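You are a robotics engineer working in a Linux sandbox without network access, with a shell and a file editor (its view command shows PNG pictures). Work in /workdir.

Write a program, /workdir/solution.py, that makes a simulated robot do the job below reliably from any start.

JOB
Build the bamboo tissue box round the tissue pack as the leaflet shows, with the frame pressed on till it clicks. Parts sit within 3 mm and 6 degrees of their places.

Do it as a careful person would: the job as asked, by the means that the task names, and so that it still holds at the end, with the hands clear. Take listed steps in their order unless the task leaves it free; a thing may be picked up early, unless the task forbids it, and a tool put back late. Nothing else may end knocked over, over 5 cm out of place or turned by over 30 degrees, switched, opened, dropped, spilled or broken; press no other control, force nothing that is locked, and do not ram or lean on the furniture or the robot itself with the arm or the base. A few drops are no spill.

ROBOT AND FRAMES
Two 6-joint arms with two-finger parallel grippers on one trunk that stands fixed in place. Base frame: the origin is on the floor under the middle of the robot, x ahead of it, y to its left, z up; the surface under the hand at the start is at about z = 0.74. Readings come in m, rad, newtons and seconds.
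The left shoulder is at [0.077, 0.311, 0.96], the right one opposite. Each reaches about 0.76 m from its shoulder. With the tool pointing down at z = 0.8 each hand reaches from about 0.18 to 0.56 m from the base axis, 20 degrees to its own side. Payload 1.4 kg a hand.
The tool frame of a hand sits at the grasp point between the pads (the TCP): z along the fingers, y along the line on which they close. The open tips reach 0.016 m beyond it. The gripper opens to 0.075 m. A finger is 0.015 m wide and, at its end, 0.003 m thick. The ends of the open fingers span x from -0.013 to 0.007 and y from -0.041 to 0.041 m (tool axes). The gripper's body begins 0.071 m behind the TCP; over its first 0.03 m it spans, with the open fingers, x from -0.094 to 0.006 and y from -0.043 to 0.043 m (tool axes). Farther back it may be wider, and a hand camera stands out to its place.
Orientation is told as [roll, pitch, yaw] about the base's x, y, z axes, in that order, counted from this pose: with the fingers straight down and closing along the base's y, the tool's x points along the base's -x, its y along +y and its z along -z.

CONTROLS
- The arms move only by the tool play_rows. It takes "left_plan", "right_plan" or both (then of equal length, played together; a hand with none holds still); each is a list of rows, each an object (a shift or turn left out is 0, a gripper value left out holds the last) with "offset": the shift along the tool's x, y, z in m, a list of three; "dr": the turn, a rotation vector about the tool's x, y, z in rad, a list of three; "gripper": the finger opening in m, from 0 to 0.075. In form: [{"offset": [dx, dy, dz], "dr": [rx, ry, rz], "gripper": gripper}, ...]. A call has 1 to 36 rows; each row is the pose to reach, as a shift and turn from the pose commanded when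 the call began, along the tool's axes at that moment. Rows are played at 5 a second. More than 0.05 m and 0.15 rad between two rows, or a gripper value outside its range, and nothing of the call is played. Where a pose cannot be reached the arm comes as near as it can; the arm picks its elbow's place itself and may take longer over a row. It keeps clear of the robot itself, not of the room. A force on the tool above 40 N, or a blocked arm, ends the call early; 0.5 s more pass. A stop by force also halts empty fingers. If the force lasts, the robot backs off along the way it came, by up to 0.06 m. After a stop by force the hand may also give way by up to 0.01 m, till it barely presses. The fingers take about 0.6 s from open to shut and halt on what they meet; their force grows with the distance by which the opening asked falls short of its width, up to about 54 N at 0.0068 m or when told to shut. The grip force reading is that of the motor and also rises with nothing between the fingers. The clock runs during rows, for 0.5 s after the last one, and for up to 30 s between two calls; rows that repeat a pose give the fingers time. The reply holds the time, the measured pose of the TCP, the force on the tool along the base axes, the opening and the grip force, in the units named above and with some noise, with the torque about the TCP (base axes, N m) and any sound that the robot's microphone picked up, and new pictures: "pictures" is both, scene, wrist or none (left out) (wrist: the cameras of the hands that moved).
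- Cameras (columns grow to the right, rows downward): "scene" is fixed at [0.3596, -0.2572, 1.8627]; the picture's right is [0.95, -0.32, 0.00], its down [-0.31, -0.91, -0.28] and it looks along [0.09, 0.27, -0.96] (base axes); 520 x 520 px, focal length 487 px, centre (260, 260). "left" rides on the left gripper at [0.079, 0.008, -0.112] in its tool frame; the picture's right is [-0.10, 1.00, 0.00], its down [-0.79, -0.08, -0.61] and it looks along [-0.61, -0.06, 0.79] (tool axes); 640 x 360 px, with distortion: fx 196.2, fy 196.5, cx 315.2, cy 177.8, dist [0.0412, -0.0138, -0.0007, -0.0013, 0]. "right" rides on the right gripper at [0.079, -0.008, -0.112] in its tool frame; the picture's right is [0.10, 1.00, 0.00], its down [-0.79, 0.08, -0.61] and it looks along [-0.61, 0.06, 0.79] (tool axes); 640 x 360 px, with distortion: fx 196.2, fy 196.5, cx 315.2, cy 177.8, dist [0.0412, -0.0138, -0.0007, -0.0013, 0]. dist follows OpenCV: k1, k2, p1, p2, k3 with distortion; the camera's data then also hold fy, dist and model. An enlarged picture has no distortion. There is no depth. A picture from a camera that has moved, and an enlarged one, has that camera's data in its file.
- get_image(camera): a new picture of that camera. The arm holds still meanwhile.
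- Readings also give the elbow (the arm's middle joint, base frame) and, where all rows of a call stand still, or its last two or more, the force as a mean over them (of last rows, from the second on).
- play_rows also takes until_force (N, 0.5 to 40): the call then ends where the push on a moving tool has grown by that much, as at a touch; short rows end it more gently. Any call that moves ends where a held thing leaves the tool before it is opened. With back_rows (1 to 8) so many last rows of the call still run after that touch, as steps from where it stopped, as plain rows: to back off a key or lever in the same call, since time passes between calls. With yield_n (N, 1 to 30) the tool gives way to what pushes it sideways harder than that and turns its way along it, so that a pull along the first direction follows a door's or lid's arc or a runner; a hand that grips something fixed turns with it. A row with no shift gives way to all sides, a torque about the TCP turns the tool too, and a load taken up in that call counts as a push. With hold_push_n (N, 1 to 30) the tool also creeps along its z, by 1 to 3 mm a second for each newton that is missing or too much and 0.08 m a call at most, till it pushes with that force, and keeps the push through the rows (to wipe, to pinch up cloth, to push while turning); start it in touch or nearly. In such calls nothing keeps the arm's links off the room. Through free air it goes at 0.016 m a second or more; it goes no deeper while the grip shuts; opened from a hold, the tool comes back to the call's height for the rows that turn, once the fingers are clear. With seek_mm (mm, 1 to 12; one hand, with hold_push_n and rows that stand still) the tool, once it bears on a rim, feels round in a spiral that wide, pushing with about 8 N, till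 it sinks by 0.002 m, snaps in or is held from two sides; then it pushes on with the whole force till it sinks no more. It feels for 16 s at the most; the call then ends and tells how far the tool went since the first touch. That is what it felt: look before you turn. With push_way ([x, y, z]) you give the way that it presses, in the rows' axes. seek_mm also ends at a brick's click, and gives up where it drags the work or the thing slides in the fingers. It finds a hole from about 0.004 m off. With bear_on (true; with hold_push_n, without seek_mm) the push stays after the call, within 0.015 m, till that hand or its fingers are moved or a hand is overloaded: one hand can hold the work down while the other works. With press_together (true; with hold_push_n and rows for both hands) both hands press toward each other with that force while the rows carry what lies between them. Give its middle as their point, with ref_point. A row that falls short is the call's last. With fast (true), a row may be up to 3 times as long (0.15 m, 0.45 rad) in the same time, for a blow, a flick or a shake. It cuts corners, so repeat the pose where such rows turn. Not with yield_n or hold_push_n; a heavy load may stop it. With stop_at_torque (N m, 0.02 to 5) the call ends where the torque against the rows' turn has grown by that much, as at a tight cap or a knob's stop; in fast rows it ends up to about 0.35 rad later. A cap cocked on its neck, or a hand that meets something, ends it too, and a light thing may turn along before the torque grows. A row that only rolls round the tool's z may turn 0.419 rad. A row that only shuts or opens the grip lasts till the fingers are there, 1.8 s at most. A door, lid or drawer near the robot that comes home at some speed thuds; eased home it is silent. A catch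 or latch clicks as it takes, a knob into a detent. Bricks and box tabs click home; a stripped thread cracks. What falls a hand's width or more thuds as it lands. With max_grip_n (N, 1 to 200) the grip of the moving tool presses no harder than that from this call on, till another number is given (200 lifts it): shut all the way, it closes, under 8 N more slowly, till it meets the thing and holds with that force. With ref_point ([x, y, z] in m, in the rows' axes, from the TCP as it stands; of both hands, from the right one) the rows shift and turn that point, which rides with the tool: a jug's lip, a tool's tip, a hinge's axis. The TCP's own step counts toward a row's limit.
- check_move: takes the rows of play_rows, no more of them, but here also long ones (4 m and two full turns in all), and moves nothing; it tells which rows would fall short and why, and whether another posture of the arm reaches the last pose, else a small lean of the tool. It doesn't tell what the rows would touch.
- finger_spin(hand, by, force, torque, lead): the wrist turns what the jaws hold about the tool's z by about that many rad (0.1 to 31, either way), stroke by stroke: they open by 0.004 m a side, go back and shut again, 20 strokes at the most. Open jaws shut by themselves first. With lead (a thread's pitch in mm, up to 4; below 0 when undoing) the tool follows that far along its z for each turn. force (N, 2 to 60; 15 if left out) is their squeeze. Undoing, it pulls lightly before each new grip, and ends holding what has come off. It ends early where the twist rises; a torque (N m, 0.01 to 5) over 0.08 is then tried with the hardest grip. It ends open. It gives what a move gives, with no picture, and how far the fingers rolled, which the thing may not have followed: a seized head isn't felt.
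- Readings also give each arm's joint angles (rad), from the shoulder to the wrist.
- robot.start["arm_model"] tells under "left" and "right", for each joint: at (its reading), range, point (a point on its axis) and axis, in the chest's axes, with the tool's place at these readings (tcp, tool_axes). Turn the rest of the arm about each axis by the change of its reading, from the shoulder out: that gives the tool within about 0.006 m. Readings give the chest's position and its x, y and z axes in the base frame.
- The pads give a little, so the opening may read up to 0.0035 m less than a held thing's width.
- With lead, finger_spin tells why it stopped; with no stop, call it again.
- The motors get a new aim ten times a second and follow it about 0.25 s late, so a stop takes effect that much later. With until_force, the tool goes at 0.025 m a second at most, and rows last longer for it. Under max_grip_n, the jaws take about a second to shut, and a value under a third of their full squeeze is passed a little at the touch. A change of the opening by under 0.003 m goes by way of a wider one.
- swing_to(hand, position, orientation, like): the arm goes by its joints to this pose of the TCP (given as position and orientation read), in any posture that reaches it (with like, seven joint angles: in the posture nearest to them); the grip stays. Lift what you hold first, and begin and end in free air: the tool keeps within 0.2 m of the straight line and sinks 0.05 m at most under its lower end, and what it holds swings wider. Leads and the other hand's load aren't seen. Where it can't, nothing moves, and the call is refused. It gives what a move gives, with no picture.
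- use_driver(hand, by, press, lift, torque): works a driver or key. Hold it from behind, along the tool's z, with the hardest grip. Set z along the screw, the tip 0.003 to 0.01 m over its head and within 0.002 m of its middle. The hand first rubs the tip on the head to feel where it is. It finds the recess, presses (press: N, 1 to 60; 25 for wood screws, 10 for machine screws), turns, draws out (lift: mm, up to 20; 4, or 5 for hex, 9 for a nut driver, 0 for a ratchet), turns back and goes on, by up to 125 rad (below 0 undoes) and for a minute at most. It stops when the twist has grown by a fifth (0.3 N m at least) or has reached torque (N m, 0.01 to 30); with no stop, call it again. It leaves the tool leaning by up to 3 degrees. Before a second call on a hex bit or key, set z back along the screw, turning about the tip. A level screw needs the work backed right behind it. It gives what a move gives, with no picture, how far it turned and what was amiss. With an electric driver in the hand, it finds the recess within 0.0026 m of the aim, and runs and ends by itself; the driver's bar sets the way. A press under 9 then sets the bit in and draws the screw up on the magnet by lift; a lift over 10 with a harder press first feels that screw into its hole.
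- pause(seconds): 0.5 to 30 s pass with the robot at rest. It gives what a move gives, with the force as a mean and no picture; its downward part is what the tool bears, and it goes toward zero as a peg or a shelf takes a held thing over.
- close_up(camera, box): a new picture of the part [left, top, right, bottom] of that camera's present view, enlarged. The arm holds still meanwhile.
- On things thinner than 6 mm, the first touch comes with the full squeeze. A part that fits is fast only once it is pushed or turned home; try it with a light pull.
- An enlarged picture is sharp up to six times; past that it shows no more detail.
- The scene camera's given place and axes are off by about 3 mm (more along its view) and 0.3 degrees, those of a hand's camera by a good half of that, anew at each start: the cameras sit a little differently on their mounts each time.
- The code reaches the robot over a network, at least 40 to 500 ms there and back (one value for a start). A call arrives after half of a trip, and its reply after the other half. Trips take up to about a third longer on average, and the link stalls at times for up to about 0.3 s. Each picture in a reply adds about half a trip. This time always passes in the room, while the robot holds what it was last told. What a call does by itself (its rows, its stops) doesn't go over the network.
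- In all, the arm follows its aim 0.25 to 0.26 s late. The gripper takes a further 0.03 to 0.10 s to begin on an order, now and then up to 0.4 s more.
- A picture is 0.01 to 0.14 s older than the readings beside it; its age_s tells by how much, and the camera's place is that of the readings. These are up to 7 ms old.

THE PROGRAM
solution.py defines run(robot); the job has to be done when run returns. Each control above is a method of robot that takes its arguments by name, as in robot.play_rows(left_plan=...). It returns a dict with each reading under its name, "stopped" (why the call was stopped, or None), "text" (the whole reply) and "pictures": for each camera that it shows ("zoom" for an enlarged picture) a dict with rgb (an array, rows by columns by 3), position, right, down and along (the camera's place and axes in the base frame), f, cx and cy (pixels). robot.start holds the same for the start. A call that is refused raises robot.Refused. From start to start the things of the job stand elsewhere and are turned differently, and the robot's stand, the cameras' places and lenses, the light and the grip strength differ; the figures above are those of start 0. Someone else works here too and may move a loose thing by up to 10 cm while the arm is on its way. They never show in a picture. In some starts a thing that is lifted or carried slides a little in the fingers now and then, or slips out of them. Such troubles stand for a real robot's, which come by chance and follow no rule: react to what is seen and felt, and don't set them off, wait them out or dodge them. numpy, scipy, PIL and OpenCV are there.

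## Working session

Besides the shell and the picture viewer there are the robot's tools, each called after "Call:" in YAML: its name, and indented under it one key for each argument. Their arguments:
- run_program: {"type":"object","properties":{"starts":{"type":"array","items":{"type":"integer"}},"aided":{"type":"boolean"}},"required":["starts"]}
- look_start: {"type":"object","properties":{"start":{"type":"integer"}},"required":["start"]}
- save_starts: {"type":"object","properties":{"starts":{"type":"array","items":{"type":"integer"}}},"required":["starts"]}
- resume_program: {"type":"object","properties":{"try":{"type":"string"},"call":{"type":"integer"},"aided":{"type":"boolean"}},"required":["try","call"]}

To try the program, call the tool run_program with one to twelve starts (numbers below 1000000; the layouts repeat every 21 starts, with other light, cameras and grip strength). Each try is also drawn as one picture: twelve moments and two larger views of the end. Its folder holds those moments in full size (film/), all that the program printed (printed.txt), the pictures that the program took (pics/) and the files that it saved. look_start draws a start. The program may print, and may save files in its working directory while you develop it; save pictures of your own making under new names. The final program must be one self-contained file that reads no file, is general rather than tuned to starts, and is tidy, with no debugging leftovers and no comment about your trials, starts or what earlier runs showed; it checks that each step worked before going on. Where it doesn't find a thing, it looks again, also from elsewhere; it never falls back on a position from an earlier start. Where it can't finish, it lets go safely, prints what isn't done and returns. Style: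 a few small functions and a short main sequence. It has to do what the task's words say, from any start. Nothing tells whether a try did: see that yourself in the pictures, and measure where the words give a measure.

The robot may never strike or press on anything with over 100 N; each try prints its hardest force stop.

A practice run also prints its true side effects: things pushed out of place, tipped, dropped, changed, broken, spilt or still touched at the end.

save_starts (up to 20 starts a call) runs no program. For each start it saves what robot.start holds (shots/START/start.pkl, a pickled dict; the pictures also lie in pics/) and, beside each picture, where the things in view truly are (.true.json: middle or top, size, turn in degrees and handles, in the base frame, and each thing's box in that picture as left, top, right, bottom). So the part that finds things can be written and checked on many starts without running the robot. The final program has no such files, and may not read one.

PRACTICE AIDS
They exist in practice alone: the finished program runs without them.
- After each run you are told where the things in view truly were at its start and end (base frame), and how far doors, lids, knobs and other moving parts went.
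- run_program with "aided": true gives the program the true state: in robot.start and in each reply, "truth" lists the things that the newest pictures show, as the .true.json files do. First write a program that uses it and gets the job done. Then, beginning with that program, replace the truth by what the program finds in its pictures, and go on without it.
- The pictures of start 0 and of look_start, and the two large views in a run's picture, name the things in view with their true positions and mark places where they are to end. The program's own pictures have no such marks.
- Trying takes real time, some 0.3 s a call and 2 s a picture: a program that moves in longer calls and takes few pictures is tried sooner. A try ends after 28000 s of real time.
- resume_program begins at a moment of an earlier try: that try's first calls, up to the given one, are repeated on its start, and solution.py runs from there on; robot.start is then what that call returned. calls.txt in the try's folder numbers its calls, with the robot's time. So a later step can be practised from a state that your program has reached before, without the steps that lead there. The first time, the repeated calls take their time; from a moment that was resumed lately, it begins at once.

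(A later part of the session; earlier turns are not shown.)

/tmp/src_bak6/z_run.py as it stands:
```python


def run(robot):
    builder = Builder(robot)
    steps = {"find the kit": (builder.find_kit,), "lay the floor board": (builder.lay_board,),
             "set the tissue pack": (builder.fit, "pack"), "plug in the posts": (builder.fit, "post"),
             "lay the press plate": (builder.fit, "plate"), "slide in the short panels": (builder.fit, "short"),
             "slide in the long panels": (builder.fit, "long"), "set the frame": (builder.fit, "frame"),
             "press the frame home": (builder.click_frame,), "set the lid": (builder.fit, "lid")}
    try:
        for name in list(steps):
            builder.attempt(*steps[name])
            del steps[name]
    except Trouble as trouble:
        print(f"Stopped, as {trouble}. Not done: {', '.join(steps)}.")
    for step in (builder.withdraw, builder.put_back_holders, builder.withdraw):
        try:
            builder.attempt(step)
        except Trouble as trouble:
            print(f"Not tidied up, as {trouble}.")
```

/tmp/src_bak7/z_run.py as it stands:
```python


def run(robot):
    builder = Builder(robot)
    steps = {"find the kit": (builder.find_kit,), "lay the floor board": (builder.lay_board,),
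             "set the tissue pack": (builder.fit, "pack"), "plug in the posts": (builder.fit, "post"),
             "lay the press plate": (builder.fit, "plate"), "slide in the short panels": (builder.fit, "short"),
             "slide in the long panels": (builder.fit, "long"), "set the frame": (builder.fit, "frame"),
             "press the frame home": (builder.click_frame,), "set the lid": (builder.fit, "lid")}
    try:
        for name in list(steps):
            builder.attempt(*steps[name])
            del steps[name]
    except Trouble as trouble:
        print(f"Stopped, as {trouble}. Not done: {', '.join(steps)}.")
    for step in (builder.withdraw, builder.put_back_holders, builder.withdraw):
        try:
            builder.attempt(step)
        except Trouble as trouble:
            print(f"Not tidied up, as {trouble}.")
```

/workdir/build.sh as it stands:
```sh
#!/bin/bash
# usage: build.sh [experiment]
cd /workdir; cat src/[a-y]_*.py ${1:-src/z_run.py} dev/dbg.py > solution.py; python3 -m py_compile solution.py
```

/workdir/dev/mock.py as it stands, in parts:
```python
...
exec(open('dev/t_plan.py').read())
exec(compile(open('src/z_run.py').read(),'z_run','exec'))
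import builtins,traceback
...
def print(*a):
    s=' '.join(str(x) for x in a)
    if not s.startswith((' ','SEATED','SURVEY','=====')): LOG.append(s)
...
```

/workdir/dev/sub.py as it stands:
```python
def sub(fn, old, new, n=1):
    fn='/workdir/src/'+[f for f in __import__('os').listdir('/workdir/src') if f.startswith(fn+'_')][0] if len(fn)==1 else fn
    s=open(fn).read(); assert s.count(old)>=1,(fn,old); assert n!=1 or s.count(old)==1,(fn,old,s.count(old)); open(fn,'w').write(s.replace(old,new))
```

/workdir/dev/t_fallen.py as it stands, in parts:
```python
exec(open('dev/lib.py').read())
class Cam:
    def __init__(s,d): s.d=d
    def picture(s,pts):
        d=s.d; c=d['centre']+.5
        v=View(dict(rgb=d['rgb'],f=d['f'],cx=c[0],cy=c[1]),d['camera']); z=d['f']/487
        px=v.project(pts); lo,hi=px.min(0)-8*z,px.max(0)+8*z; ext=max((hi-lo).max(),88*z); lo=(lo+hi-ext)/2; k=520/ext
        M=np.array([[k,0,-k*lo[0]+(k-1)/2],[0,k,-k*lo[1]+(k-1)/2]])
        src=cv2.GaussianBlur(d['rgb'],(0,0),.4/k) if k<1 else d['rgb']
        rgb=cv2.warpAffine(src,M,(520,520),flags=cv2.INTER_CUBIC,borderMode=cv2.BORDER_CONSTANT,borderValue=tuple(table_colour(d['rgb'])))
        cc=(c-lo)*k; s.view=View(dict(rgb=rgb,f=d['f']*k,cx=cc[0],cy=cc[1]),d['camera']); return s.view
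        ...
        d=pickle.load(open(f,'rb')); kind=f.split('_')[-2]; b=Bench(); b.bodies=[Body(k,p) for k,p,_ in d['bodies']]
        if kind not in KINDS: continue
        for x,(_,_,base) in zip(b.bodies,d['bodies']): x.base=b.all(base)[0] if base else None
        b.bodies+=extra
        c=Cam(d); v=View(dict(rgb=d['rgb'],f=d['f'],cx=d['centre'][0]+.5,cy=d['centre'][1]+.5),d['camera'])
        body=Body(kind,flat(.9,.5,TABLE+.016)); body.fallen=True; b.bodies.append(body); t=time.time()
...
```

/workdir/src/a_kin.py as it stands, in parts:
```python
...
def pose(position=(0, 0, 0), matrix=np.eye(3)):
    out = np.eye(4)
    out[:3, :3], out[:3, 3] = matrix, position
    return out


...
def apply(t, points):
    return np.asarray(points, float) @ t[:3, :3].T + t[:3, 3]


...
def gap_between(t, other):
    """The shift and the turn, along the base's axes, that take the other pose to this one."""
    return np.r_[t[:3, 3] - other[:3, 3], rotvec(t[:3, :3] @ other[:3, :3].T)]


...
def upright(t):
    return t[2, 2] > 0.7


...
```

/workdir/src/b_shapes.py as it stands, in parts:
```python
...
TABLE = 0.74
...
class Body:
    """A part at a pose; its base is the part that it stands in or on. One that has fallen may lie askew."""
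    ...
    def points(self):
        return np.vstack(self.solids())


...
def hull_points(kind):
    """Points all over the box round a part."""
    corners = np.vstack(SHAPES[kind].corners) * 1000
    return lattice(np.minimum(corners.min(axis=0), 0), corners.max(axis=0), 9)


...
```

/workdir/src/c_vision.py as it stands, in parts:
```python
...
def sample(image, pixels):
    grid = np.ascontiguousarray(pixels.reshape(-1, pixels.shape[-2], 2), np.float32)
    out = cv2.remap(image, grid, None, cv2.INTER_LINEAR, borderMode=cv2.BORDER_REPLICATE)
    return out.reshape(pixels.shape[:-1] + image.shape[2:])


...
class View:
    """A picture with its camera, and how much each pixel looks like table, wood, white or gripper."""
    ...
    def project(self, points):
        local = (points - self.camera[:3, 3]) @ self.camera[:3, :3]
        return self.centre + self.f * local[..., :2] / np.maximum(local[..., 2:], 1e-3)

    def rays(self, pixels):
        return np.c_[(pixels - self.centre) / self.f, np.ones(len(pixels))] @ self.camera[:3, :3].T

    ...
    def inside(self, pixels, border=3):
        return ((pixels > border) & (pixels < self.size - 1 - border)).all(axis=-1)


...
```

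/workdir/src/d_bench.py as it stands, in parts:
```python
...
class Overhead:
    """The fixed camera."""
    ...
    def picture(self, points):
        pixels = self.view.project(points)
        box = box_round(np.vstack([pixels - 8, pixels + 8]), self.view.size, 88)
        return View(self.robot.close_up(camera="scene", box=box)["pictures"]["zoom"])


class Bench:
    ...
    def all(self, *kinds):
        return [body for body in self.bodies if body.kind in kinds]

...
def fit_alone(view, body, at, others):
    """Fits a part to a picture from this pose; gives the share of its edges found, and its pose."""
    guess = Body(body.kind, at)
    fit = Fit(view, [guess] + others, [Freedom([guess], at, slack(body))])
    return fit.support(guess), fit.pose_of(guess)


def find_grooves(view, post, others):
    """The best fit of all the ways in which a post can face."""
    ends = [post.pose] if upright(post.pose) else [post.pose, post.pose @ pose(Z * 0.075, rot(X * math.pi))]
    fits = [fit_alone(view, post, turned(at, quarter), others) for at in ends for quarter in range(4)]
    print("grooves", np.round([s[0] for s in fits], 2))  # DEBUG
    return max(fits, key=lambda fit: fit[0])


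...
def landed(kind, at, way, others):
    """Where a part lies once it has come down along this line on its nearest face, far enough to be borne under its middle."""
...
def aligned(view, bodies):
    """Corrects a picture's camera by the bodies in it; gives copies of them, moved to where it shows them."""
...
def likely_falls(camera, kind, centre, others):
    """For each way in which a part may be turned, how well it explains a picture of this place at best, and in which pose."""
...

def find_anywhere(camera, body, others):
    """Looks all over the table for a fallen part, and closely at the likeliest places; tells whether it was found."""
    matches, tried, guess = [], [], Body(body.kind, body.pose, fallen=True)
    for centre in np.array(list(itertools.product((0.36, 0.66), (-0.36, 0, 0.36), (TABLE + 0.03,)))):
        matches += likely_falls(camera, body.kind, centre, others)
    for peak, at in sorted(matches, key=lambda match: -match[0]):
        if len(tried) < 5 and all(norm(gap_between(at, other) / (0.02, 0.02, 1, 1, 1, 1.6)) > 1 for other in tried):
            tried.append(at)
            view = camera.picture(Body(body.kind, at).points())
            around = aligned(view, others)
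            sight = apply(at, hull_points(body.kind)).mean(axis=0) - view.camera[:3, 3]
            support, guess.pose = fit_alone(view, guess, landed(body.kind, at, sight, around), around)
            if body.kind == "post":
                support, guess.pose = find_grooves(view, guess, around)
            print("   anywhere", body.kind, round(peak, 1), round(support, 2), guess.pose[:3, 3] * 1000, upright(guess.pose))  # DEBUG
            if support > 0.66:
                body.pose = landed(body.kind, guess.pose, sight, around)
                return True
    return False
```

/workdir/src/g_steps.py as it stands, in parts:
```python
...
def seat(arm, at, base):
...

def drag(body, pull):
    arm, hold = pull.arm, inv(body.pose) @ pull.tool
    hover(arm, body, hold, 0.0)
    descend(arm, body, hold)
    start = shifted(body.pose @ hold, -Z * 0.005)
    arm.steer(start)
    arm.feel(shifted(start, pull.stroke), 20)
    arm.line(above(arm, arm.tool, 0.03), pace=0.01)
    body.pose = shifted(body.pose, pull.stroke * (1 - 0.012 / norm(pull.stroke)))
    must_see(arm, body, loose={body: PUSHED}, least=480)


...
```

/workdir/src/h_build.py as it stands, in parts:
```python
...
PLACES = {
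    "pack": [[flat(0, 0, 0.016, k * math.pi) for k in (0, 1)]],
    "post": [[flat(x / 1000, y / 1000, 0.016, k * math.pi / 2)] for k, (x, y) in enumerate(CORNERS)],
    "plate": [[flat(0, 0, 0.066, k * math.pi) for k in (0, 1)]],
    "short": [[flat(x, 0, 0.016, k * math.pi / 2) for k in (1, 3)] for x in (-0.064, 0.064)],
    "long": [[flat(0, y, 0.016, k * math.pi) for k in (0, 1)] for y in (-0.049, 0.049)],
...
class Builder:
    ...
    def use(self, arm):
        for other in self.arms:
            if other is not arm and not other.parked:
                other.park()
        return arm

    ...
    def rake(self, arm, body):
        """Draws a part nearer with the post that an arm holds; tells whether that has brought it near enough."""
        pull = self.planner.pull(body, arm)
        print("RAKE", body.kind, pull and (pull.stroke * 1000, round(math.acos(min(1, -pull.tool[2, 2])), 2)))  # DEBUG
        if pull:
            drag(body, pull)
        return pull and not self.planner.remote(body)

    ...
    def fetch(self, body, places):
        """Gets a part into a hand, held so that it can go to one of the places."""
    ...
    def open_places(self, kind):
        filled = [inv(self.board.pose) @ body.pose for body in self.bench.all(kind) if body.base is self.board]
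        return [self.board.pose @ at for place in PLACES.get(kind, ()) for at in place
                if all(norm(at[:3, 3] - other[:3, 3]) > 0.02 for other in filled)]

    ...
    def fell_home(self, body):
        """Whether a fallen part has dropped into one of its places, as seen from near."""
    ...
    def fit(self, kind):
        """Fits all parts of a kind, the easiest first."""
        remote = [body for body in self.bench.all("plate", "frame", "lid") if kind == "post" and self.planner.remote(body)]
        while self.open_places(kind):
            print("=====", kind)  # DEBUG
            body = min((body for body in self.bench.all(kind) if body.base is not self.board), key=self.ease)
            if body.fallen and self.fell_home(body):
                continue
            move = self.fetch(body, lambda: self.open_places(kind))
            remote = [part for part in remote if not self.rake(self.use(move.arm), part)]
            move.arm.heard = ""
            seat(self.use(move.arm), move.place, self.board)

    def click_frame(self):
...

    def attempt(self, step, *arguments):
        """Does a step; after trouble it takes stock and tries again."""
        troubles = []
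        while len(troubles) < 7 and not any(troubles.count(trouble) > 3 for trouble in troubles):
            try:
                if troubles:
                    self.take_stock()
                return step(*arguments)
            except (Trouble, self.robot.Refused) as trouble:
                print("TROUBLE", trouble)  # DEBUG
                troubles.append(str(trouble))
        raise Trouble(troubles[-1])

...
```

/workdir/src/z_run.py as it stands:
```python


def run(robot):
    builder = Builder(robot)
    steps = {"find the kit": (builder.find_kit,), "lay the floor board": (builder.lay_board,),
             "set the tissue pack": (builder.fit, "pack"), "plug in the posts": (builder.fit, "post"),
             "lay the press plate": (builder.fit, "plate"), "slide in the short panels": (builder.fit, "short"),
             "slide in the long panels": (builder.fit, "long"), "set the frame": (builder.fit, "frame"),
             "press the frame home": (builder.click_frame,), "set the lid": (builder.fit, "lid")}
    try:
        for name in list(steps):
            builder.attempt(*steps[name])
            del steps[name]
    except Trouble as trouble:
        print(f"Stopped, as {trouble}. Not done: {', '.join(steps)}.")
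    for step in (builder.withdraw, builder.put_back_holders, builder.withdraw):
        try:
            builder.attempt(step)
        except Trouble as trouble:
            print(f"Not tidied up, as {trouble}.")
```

```bash
cd /workdir; cat > /tmp/ed.py <<'EOF'
exec(open('dev/sub.py').read())
sub('h', '''        """Fits all parts of a kind, the easiest first."""
        remote = [body for body in self.bench.all("plate", "frame", "lid") if kind == "post" and self.planner.remote(body)]
        while self.open_places(kind):
            print("=====", kind)  # DEBUG
            body = min((body for body in self.bench.all(kind) if body.base is not self.board), key=self.ease)
            if body.fallen and self.fell_home(body):
                continue
            move = self.fetch(body, lambda: self.open_places(kind))
            remote = [part for part in remote if not self.rake(self.use(move.arm), part)]
            move.arm.heard = ""
            seat(self.use(move.arm), move.place, self.board)
''', '''        """Fits one more part of a kind, the easiest one."""
        print("=====", kind)  # DEBUG
        body = min((body for body in self.bench.all(kind) if body.base is not self.board), key=self.ease)
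        if body.fallen and self.fell_home(body):
            return
        move = self.fetch(body, lambda: self.open_places(kind))
        for part in self.bench.all("plate", "frame", "lid") if kind == "post" else ():
            if self.planner.remote(part):
                self.rake(self.use(move.arm), part)
        move.arm.heard = ""
        seat(self.use(move.arm), move.place, self.board)
''')
sub('h', '''        """Draws a part nearer with the post that an arm holds; tells whether that has brought it near enough."""''', '''        """Draws a part nearer with the post that an arm holds, if that arm can."""''')
sub('h', '''            drag(body, pull)
        return pull and not self.planner.remote(body)
''', '''            drag(body, pull)
''')
open('src/z_run.py','w').write('''

def run(robot):
    builder = Builder(robot)
    steps = [("find the kit", builder.find_kit), ("lay the floor board", builder.lay_board)]
    steps += [(f"fit the {kind}" if len(places) == 1 else f"fit {kind} {k + 1} of {len(places)}", functools.partial(builder.fit, kind))
              for kind, places in PLACES.items() for k in range(len(places))]
    steps.insert(-1, ("press the frame home", builder.click_frame))
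    try:
        while steps:
            builder.attempt(steps[0][1])
            del steps[0]
    except Trouble as trouble:
        print(f"Stopped, as {trouble}. Not done: {', '.join(name for name, _ in steps)}.")
    for step in (builder.withdraw, builder.put_back_holders, builder.withdraw):
        try:
            builder.attempt(step)
        except Trouble as trouble:
            print(f"Not tidied up, as {trouble}.")
''')
sub('h','''    def attempt(self, step, *arguments):''','''    def attempt(self, step):''')
sub('h','''return step(*arguments)''','''return step()''')
EOF
python3 /tmp/ed.py; ./build.sh; cat dev/mock.py | head -70; ls runs/025_start25/scene* runs/024_start25/scene* runs/024_start25/drop*
```

```text
# kinematic dry run of the whole sequence (no vision, no physics)
__name__='x'
exec(open('dev/t_plan.py').read())
exec(compile(open('src/z_run.py').read(),'z_run','exec'))
import builtins,traceback
def mm(t): return np.r_[t[:3]*1000,np.degrees(t[3:])].round(0)
LOG=[]
def print(*a):
    s=' '.join(str(x) for x in a)
    if not s.startswith((' ','SEATED','SURVEY','=====')): LOG.append(s)
class Mock:
    class Refused(Exception): pass
    def __init__(s,i):
        s.start=pickle.load(open(f'shots/{i}/start.pkl','rb')); s.T={h:read_pose(s.start,h) for h in SIDE}; s.g={h:.075 for h in SIDE}; s.t=0; s.width=0; s.lowest=9
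    def reply(s):
        r={'stopped':None,'text':'heard: snap'}
        for h in SIDE:
            r[h+'_position']=s.T[h][:3,3]; r[h+'_orientation']=Rotation.from_matrix(s.T[h][:3,:3]@DOWN).as_euler('xyz'); r[h+'_finger_gap']=s.g[h]; r[h+'_force']=[0,0,0]
        return r
    def play_rows(s,left_plan=None,right_plan=None,**k):
        h='left' if left_plan else 'right'; rows=left_plan or right_plan; s.t+=.2*len(rows)+.7
        prev=np.eye(4)
        for r in rows:
            T=pose(r['offset'],rot(r['dr'])); g=gap_between(T,prev); assert norm(g[:3])<=.05 and norm(g[3:])<=.15,g; prev=T
            if 'gripper' in r: s.g[h]=r['gripper'] or (s.width if 'max_grip_n' in k else 0)
        s.T[h]=s.T[h]@T
        return s.reply()
    def swing_to(s,hand,position,orientation): s.T[hand]=pose(position,Rotation.from_euler('xyz',orientation).as_matrix()@DOWN); return s.reply()
    def pause(s,seconds): return s.reply()
def look(self,*f,**k): self.shots.append(0); self.robot.t+=2; return True
Arm.look=look; Arm.find_fingers=lambda s:True
def check_grooves(a,p): pass
_grip=grip
def grip(arm,body,grasp): arm.robot.width=grasp.width-.001; _grip(arm,body,grasp)
def survey(self,camera,kinds):
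    if not self.bodies:
        self.bodies=setup(LAYOUT)[0].bodies
        if SEED:
            rng=np.random.default_rng(SEED*100+LAYOUT)
            for k in LOOSE:
                b=self.all(k)[0]; r=Relief(self.without(*self.group(b)))
                for _ in range(20):
                    a=rng.uniform(0,6.3); at=shifted(b.pose,rng.uniform(.03,.1)*np.array([math.cos(a),math.sin(a),0]))@flat(0,0,0,rng.normal()*.2)
                    if free_spot(k,at,r) and at[0,3]<.77: break
                else: continue
                if rng.random()<.35: LOG.append(f'moved {k} {b.pose[:2,3]} -> {at[:2,3]}'); self.shift(b,at)
    return []
Bench.survey=survey
SEED=int(os.environ.get('SEED',0))
PITCH={0:(-2.6,-.9),1:(1.7,.4),2:(0,.4),3:(-2.7,-3.1),4:(-1.7,-2.3),5:(-1.7,-3.9),6:(-1.1,.5),7:(-5.9,-2.4),8:(-.6,.2),9:(-1.4,1.3),11:(-1.6,1.3),12:(2.4,2),13:(-1,-1.2),14:(-2.3,3),15:(-4.4,-1.5),16:(3.7,-1.1),17:(2.4,-.3),18:(2.7,1.4),19:(2.1,-3.3)}
_init=Arm.__init__
def init(self,robot,bench,hand):
    _init(self,robot,bench,hand); e=np.zeros(18); p=PITCH.get(LAYOUT,(-3,-3))[hand=='right']
    if os.environ.get('PITCH'): p=float(os.environ['PITCH'])
    e[3]=math.radians(p); e[6]=.23*e[3]; self.set_errors(e)
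Arm.__init__=init
for LAYOUT in map(int,sys.argv[1:]):
    LOG.clear(); t=time.time(); m=Mock(LAYOUT)
    try: run(m)
    except Exception: LOG.append(traceback.format_exc())
    out=[]
    for l in LOG:
        l=re.sub(r"array\(\[[^\]]*\]\), ",'',l) if (re:=__import__('re')) else l
        l=l.replace("PLAN ","").replace(" None","-").replace("'left', ","L").replace("'right', ","R")
        if re.match(r'\w+ \([LR]0\.[0-4]\d?, [\d.]+\)-$',l): continue
        out.append(l)
    builtins.print(f'## {LAYOUT} robot {m.t:.0f}s cpu {time.time()-t:.0f}s:',' | '.join(out),flush=True)
runs/024_start25/drop_0_post_end.pkl
runs/024_start25/drop_0_post_end.png
runs/024_start25/drop_1_post_end.pkl
runs/024_start25/drop_1_post_end.png
runs/024_start25/drop_2_post_start.pkl
runs/024_start25/drop_2_post_start.png
runs/024_start25/drop_3_post_start.pkl
runs/024_start25/drop_3_post_start.png
runs/024_start25/drop_4_short_start.pkl
runs/024_start25/drop_4_short_start.png
runs/024_start25/drop_5_short_start.pkl
runs/024_start25/drop_5_short_start.png
runs/024_start25/drop_6_long_start.pkl
runs/024_start25/drop_6_long_start.png
runs/024_start25/scene126.pkl
runs/024_start25/scene126.png
runs/024_start25/scene146.pkl
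runs/024_start25/scene146.png
runs/024_start25/scene165.pkl
runs/024_start25/scene165.png
runs/024_start25/scene184.pkl
runs/024_start25/scene184.png
runs/024_start25/scene203.pkl
runs/024_start25/scene203.png
runs/024_start25/scene222.pkl
runs/024_start25/scene222.png
runs/024_start25/scene267.pkl
runs/024_start25/scene267.png
runs/024_start25/scene5.pkl
runs/024_start25/scene5.png
runs/024_start25/scene56.pkl
runs/024_start25/scene56.png
runs/025_start25/scene123.pkl
runs/025_start25/scene123.png
runs/025_start25/scene205.pkl
runs/025_start25/scene205.png
runs/025_start25/scene282.pkl
runs/025_start25/scene282.png
runs/025_start25/scene323.pkl
runs/025_start25/scene323.png
runs/025_start25/scene332.pkl
runs/025_start25/scene332.png
runs/025_start25/scene484.pkl
runs/025_start25/scene484.png
runs/025_start25/scene5.pkl
runs/025_start25/scene5.png
runs/025_start25/scene560.pkl
runs/025_start25/scene560.png
runs/025_start25/scene579.pkl
runs/025_start25/scene579.png
runs/025_start25/scene597.pkl
runs/025_start25/scene597.png
runs/025_start25/scene647.pkl
runs/025_start25/scene647.png
runs/025_start25/scene665.pkl
runs/025_start25/scene665.png
runs/025_start25/scene715.pkl
runs/025_start25/scene715.png
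runs/025_start25/scene733.pkl
runs/025_start25/scene733.png
```

```bash
cd /workdir; export OMP_NUM_THREADS=1 OPENBLAS_NUM_THREADS=1; python3 - <<'EOF'
s=open('dev/t_fallen.py').read()
s=s.replace('''class Cam:
    def __init__(s,d): s.d=d
''','''class Cam(Overhead):
    def __init__(s,d,f):
        s.d=d; f0=sorted(glob.glob(os.path.dirname(f)+'/scene*.pkl'),key=lambda x:int(x.split('scene')[-1][:-4]))[0]
        p=pickle.load(open(f0,'rb'))['scene']; s.first=View(p)
        v=View(dict(rgb=d['rgb'],f=d['f'],cx=d['centre'][0]+.5,cy=d['centre'][1]+.5),d['camera'])
        px=np.indices((520,520))[::-1].reshape(2,-1).T; q=v.project(s.first.camera[:3,3]+s.first.rays(px)).reshape(520,520,2)
        rgb=np.where(v.inside(q,1)[...,None],sample(cv2.GaussianBlur(d['rgb'],(0,0),.4*d['f']/487),q),p['rgb'])
        s.now=View(dict(p,rgb=rgb))
    def changes(s,view):
        s.view=s.now; return Overhead.changes(s,view)
''').replace('c=Cam(d)','c=Cam(d,f)')
open('dev/t_fallen.py','w').write(s)
EOF
(K="post" python3 dev/t_fallen.py /tmp/f1.jpg 25 26 31 32 34 35 > /tmp/o1.txt 2>&1 &  K="post" python3 dev/t_fallen.py /tmp/f2.jpg 39 40 45 48 51 54 > /tmp/o2.txt 2>&1; wait); cat /tmp/o1.txt /tmp/o2.txt | grep -v "grooves\|find_at" | cut -c1-150
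```

```text
Still running in the background as job /tmp/bash_jobs.1000/9742c1009e98 (pid 7812).
```

```bash
cd /workdir; cat /tmp/o1.txt /tmp/o2.txt | grep -v "grooves\|find_at" | cut -c1-150; uptime
```

```text
   anywhere post 45.5 0.79 [257.219 -83.683 746.193] False
# 0 25/drop_0_post_end True err [-5. -1.  0.] tilt 90 90 55s
   anywhere post 62.2 0.77 [401.652  32.021 739.15 ] False
# 1 25/drop_1_post_end True err [-5. -2.  0.] tilt 90 90 66s
   anywhere post 57.7 0.95 [466.717 335.215 745.796] False
# 2 25/drop_2_post_start True err [-2. -1.  0.] tilt 90 90 60s
   anywhere post 53.5 0.92 [466.755 255.438 746.156] False
# 3 25/drop_3_post_start True err [-3. -1.  0.] tilt 90 90 69s
   anywhere post 104.9 0.68 [ 303.828 -108.512  746.417] False
# 4 32/drop_0_post_end True err [-3.  4.  0.] tilt 90 90 64s
   anywhere post 25.4 0.52 [336.458 -34.843 763.938] False
   anywhere post 15.1 0.43 [ 534.706 -108.837  806.822] False
   anywhere post 12.1 0.25 [539.267 -53.303 834.193] False
   anywhere post 10.6 0.56 [ 542.161 -108.909  785.869] False
   anywhere post 9.9 0.4 [289.395 -79.852 767.26 ] False
# 5 32/drop_1_post_end False err [502.  60.  -2.] tilt 0 0 75s
# 6 32/drop_2_post_start True err [-3.  3.  1.] tilt 0 0 6s
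# 7 32/drop_3_post_start True err [-3.  4.  1.] tilt 0 0 4s
   anywhere post 81.0 0.88 [279.84  -79.964 748.559] False
# 8 34/drop_0_post_end True err [-7.  4. -9.] tilt 90 103 75s
   anywhere post 63.1 0.9 [ 323.731 -198.787  742.824] False
# 9 34/drop_1_post_end True err [-7.  4.  0.] tilt 90 90 75s
# 10 34/drop_2_post_start True err [  2.  -0. -10.] tilt 0 0 5s
   anywhere post 23.6 0.74 [303.974 -65.049 764.579] False
# 0 45/drop_0_post_end True err [73.  1.  0.] tilt 90 90 56s
   anywhere post 47.1 0.71 [169.427 -22.969 764.977] False
# 1 45/drop_1_post_end True err [-4. -2.  0.] tilt 90 90 69s
   anywhere post 36.6 0.89 [436.319 259.882 766.329] False
# 2 45/drop_2_post_start True err [-3. -3.  0.] tilt 90 90 63s
# 3 45/drop_3_post_start True err [-3. -3.  1.] tilt 0 0 3s
 06:56:46 up  8:48,  0 users,  load average: 1.23, 1.12, 1.58
```

```bash
cd /workdir; tail -n +22 /tmp/o1.txt | grep -v "grooves\|find_at" | cut -c1-150 | tail -12; cat /tmp/o2.txt | grep -v "grooves\|find_at" | cut -c1-150
```

```text
# 9 34/drop_1_post_end True err [-7.  4.  0.] tilt 90 90 75s
# 10 34/drop_2_post_start True err [  2.  -0. -10.] tilt 0 0 5s
   anywhere post 57.6 0.93 [586.696  67.288 746.499] False
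# 11 34/drop_3_post_start True err [-5.  4.  0.] tilt 90 90 83s
# 12 35/drop_0_post_end True err [ 9. -5.  0.] tilt 0 0 2s
   anywhere post 59.3 0.77 [257.484  68.582 812.23 ] False
# 13 35/drop_1_post_end True err [10. -4.  0.] tilt 90 90 70s
   anywhere post 33.0 0.53 [479.933 375.761 773.293] False
   anywhere post 19.9 0.75 [466.531 326.281 770.086] True
# 14 35/drop_2_post_start True err [12.  5.  1.] tilt 0 0 76s
   anywhere post 29.2 0.86 [508.903 263.232 755.593] False
# 15 35/drop_3_post_start True err [10. -2. -1.] tilt 90 92 74s
   anywhere post 23.6 0.74 [303.974 -65.049 764.579] False
# 0 45/drop_0_post_end True err [73.  1.  0.] tilt 90 90 56s
   anywhere post 47.1 0.71 [169.427 -22.969 764.977] False
# 1 45/drop_1_post_end True err [-4. -2.  0.] tilt 90 90 69s
   anywhere post 36.6 0.89 [436.319 259.882 766.329] False
# 2 45/drop_2_post_start True err [-3. -3.  0.] tilt 90 90 63s
# 3 45/drop_3_post_start True err [-3. -3.  1.] tilt 0 0 3s
```

View /tmp/f2.jpg

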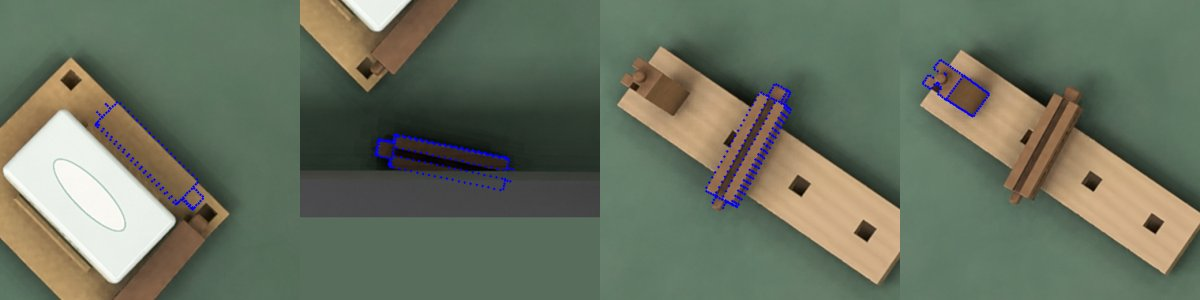

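```bash
cd /workdir; export OMP_NUM_THREADS=1 OPENBLAS_NUM_THREADS=1; cat > /tmp/ed.py <<'EOF'
exec(open('dev/sub.py').read())
s=open('src/d_bench.py').read()
i=s.index('def find_anywhere')
s=s[:i]+'''def find_anywhere(camera, body, others):
    """Looks all over the table for a fallen part, and closely at the likeliest places; tells whether it was found."""
    matches, tried, guess, best = [], [], Body(body.kind, body.pose, fallen=True), 0.64
    for centre in np.array(list(itertools.product((0.36, 0.66), (-0.36, 0, 0.36), (TABLE + 0.03,)))):
        matches += likely_falls(camera, body.kind, centre, others)
    for _, at in sorted(matches, key=lambda match: -match[0]):
        if len(tried) < 5 and best < 0.85 and all(norm(gap_between(at, other) / (0.02, 0.02, 1, 1, 1, 1.6)) > 1 for other in tried):
            tried.append(at)
            view = camera.picture(Body(body.kind, at).points())
            around = aligned(view, others)
            sight = apply(at, hull_points(body.kind)).mean(axis=0) - view.camera[:3, 3]
            support, guess.pose = fit_alone(view, guess, landed(body.kind, at, sight, around), around)
            if body.kind == "post":
                support, guess.pose = find_grooves(view, guess, around)
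            print("   anywhere", body.kind, round(_, 1), round(support, 2), guess.pose[:3, 3] * 1000, upright(guess.pose))  # DEBUG
            if support > best:
                best, body.pose = support, landed(body.kind, guess.pose, sight, around)
    return best > 0.64
'''
open('src/d_bench.py','w').write(s)
EOF
python3 /tmp/ed.py; ./build.sh; python3 - <<'EOF'
import cProfile,pstats,sys,os
os.environ['K']='post'
sys.argv=['x','/tmp/f2.jpg','45']
src=open('dev/t_fallen.py').read().replace("if kind not in KINDS: continue","if kind not in KINDS or 'drop_0' not in f: continue")
pr=cProfile.Profile(); pr.enable(); exec(src); pr.disable(); pstats.Stats(pr).sort_stats('cumtime').print_stats(14)
EOF
```

```text
   find_at post [(0.68, 5), (0.31, 7), (0.41, 4), (0.42, 5)]
grooves [0.41 0.7  0.74 0.58 0.44 0.4  0.31 0.31]
   anywhere post 23.6 0.74 [303.974 -65.049 764.579] False
grooves [0.71 0.78 0.93 0.9  0.92 0.85 0.67 0.72]
   anywhere post 22.1 0.93 [223.259 -19.655 757.09 ] False
# 0 45/drop_0_post_end True err [-7. -3.  0.] tilt 90 90 82s
         1565117 function calls (1549755 primitive calls) in 83.919 seconds

   Ordered by: cumulative time
   List reduced from 2517 to 14 due to restriction <14>

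   ncalls  tottime  percall  cumtime  percall filename:lineno(function)
    404/1    0.014    0.000   83.927   83.927 {built-in method builtins.exec}
        1    0.004    0.004   79.032   79.032 /workdir/src/d_bench.py:329(find_anywhere)
      582    0.071    0.000   72.378    0.124 /workdir/src/d_bench.py:303(likely_falls)
     1269    0.259    0.000   59.029    0.047 {built-in method builtins.sum}
     2304    0.019    0.000   57.606    0.025 /workdir/src/d_bench.py:311(<genexpr>)
     1728   57.586    0.033   57.586    0.033 {filter2D}
       32    0.020    0.001   13.722    0.429 /workdir/src/c_vision.py:149(__init__)
     1944    4.147    0.002    9.327    0.005 /workdir/src/c_vision.py:65(cast)
       22    0.001    0.000    7.626    0.347 /workdir/src/d_bench.py:233(fit_alone)
        6    0.073    0.012    6.467    1.078 /workdir/src/d_bench.py:277(clues)
       32    0.972    0.030    6.354    0.199 /workdir/src/c_vision.py:190(starts)
        9    0.001    0.000    6.133    0.681 /workdir/src/d_bench.py:267(aligned)
    51808    5.606    0.000    5.606    0.000 {method 'reduce' of 'numpy.ufunc' objects}
      646    0.488    0.001    4.984    0.008 /workdir/src/c_vision.py:83(__init__)
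```

```bash
cd /workdir; export OMP_NUM_THREADS=1 OPENBLAS_NUM_THREADS=1; (python3 dev/mock.py 0 1 8 > /tmp/m1.txt 2>&1 & python3 dev/mock.py 2 12 17 > /tmp/m2.txt 2>&1; wait); cut -c1-420 /tmp/m1.txt /tmp/m2.txt; ./build.sh; tail -5 solution.py
```

```text
## 0 robot 763s cpu 198s: pack-- | PULL left [-99.   0.   0.] 1.02 | pack (L1.03, 0.8) (L0.9, 0.95) | RAKE lid- | RAKE lid- | RAKE lid- | RAKE lid- | lid-- | PULL right [-47.    -81.406   0.   ] 0.92 | lid (R1.67, 0.8) (R1.67, 0.8)
## 1 robot 878s cpu 69s: board (L0.91, 0.8) (L0.86, 0.8) | pack-- | PULL right [-95.627  25.623   0.   ] 1.02 | pack-- | PULL right [-94.   0.   0.] 0.6 | pack- (R1.09, 0.4) | plate (L1.29, 0.8) (L1.11, 0.8) | lid (L1.14, 0.8) (L1.14, 0.8)
## 8 robot 792s cpu 230s: CLEAR plate [ 0.38 -0.2 ] | board-- | PULL left [-66.468  66.468   0.   ] 0.8 | board (L0.96, 0.8) (L0.93, 0.8) | long (R0.68, 0.55)- | lid-- | PULL right [-52.326 -52.326   0.   ] 0.8 | lid (R0.67, 0.8)-
## 2 robot 804s cpu 82s: pack (R1.11, 0.95) (R0.73, 0.8) | RAKE lid (0.8) | plate-- | PULL left [-47.     81.406   0.   ] 0.75 | plate-- | PULL left [-66.468  66.468   0.   ] 0.55 | plate-- | PULL left [-65.683  17.6     0.   ] 0.3 | lid (L1.14, 0.8) (L1.14, 0.8)
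## 12 robot 759s cpu 37s: long-- | TOW right [-60.   0.   0.   0.   0.   0.] | lid (R0.95, 0.8) (R0.95, 0.8) | TOW back right [60. -0.  0.  0.  0.  0.]
## 17 robot 727s cpu 31s: board (L0.88, 0.8) (L1.2, 0.8) | lid (L1.14, 0.8) (L1.14, 0.8)
_run=run
def run(robot):
    try: _run(Rec(robot))
    except BaseException: print(traceback.format_exc()); builtins.print(traceback.format_exc()[-600:])
    print('real',round(time.time()-T0),'cpu',round(time.process_time()))
```

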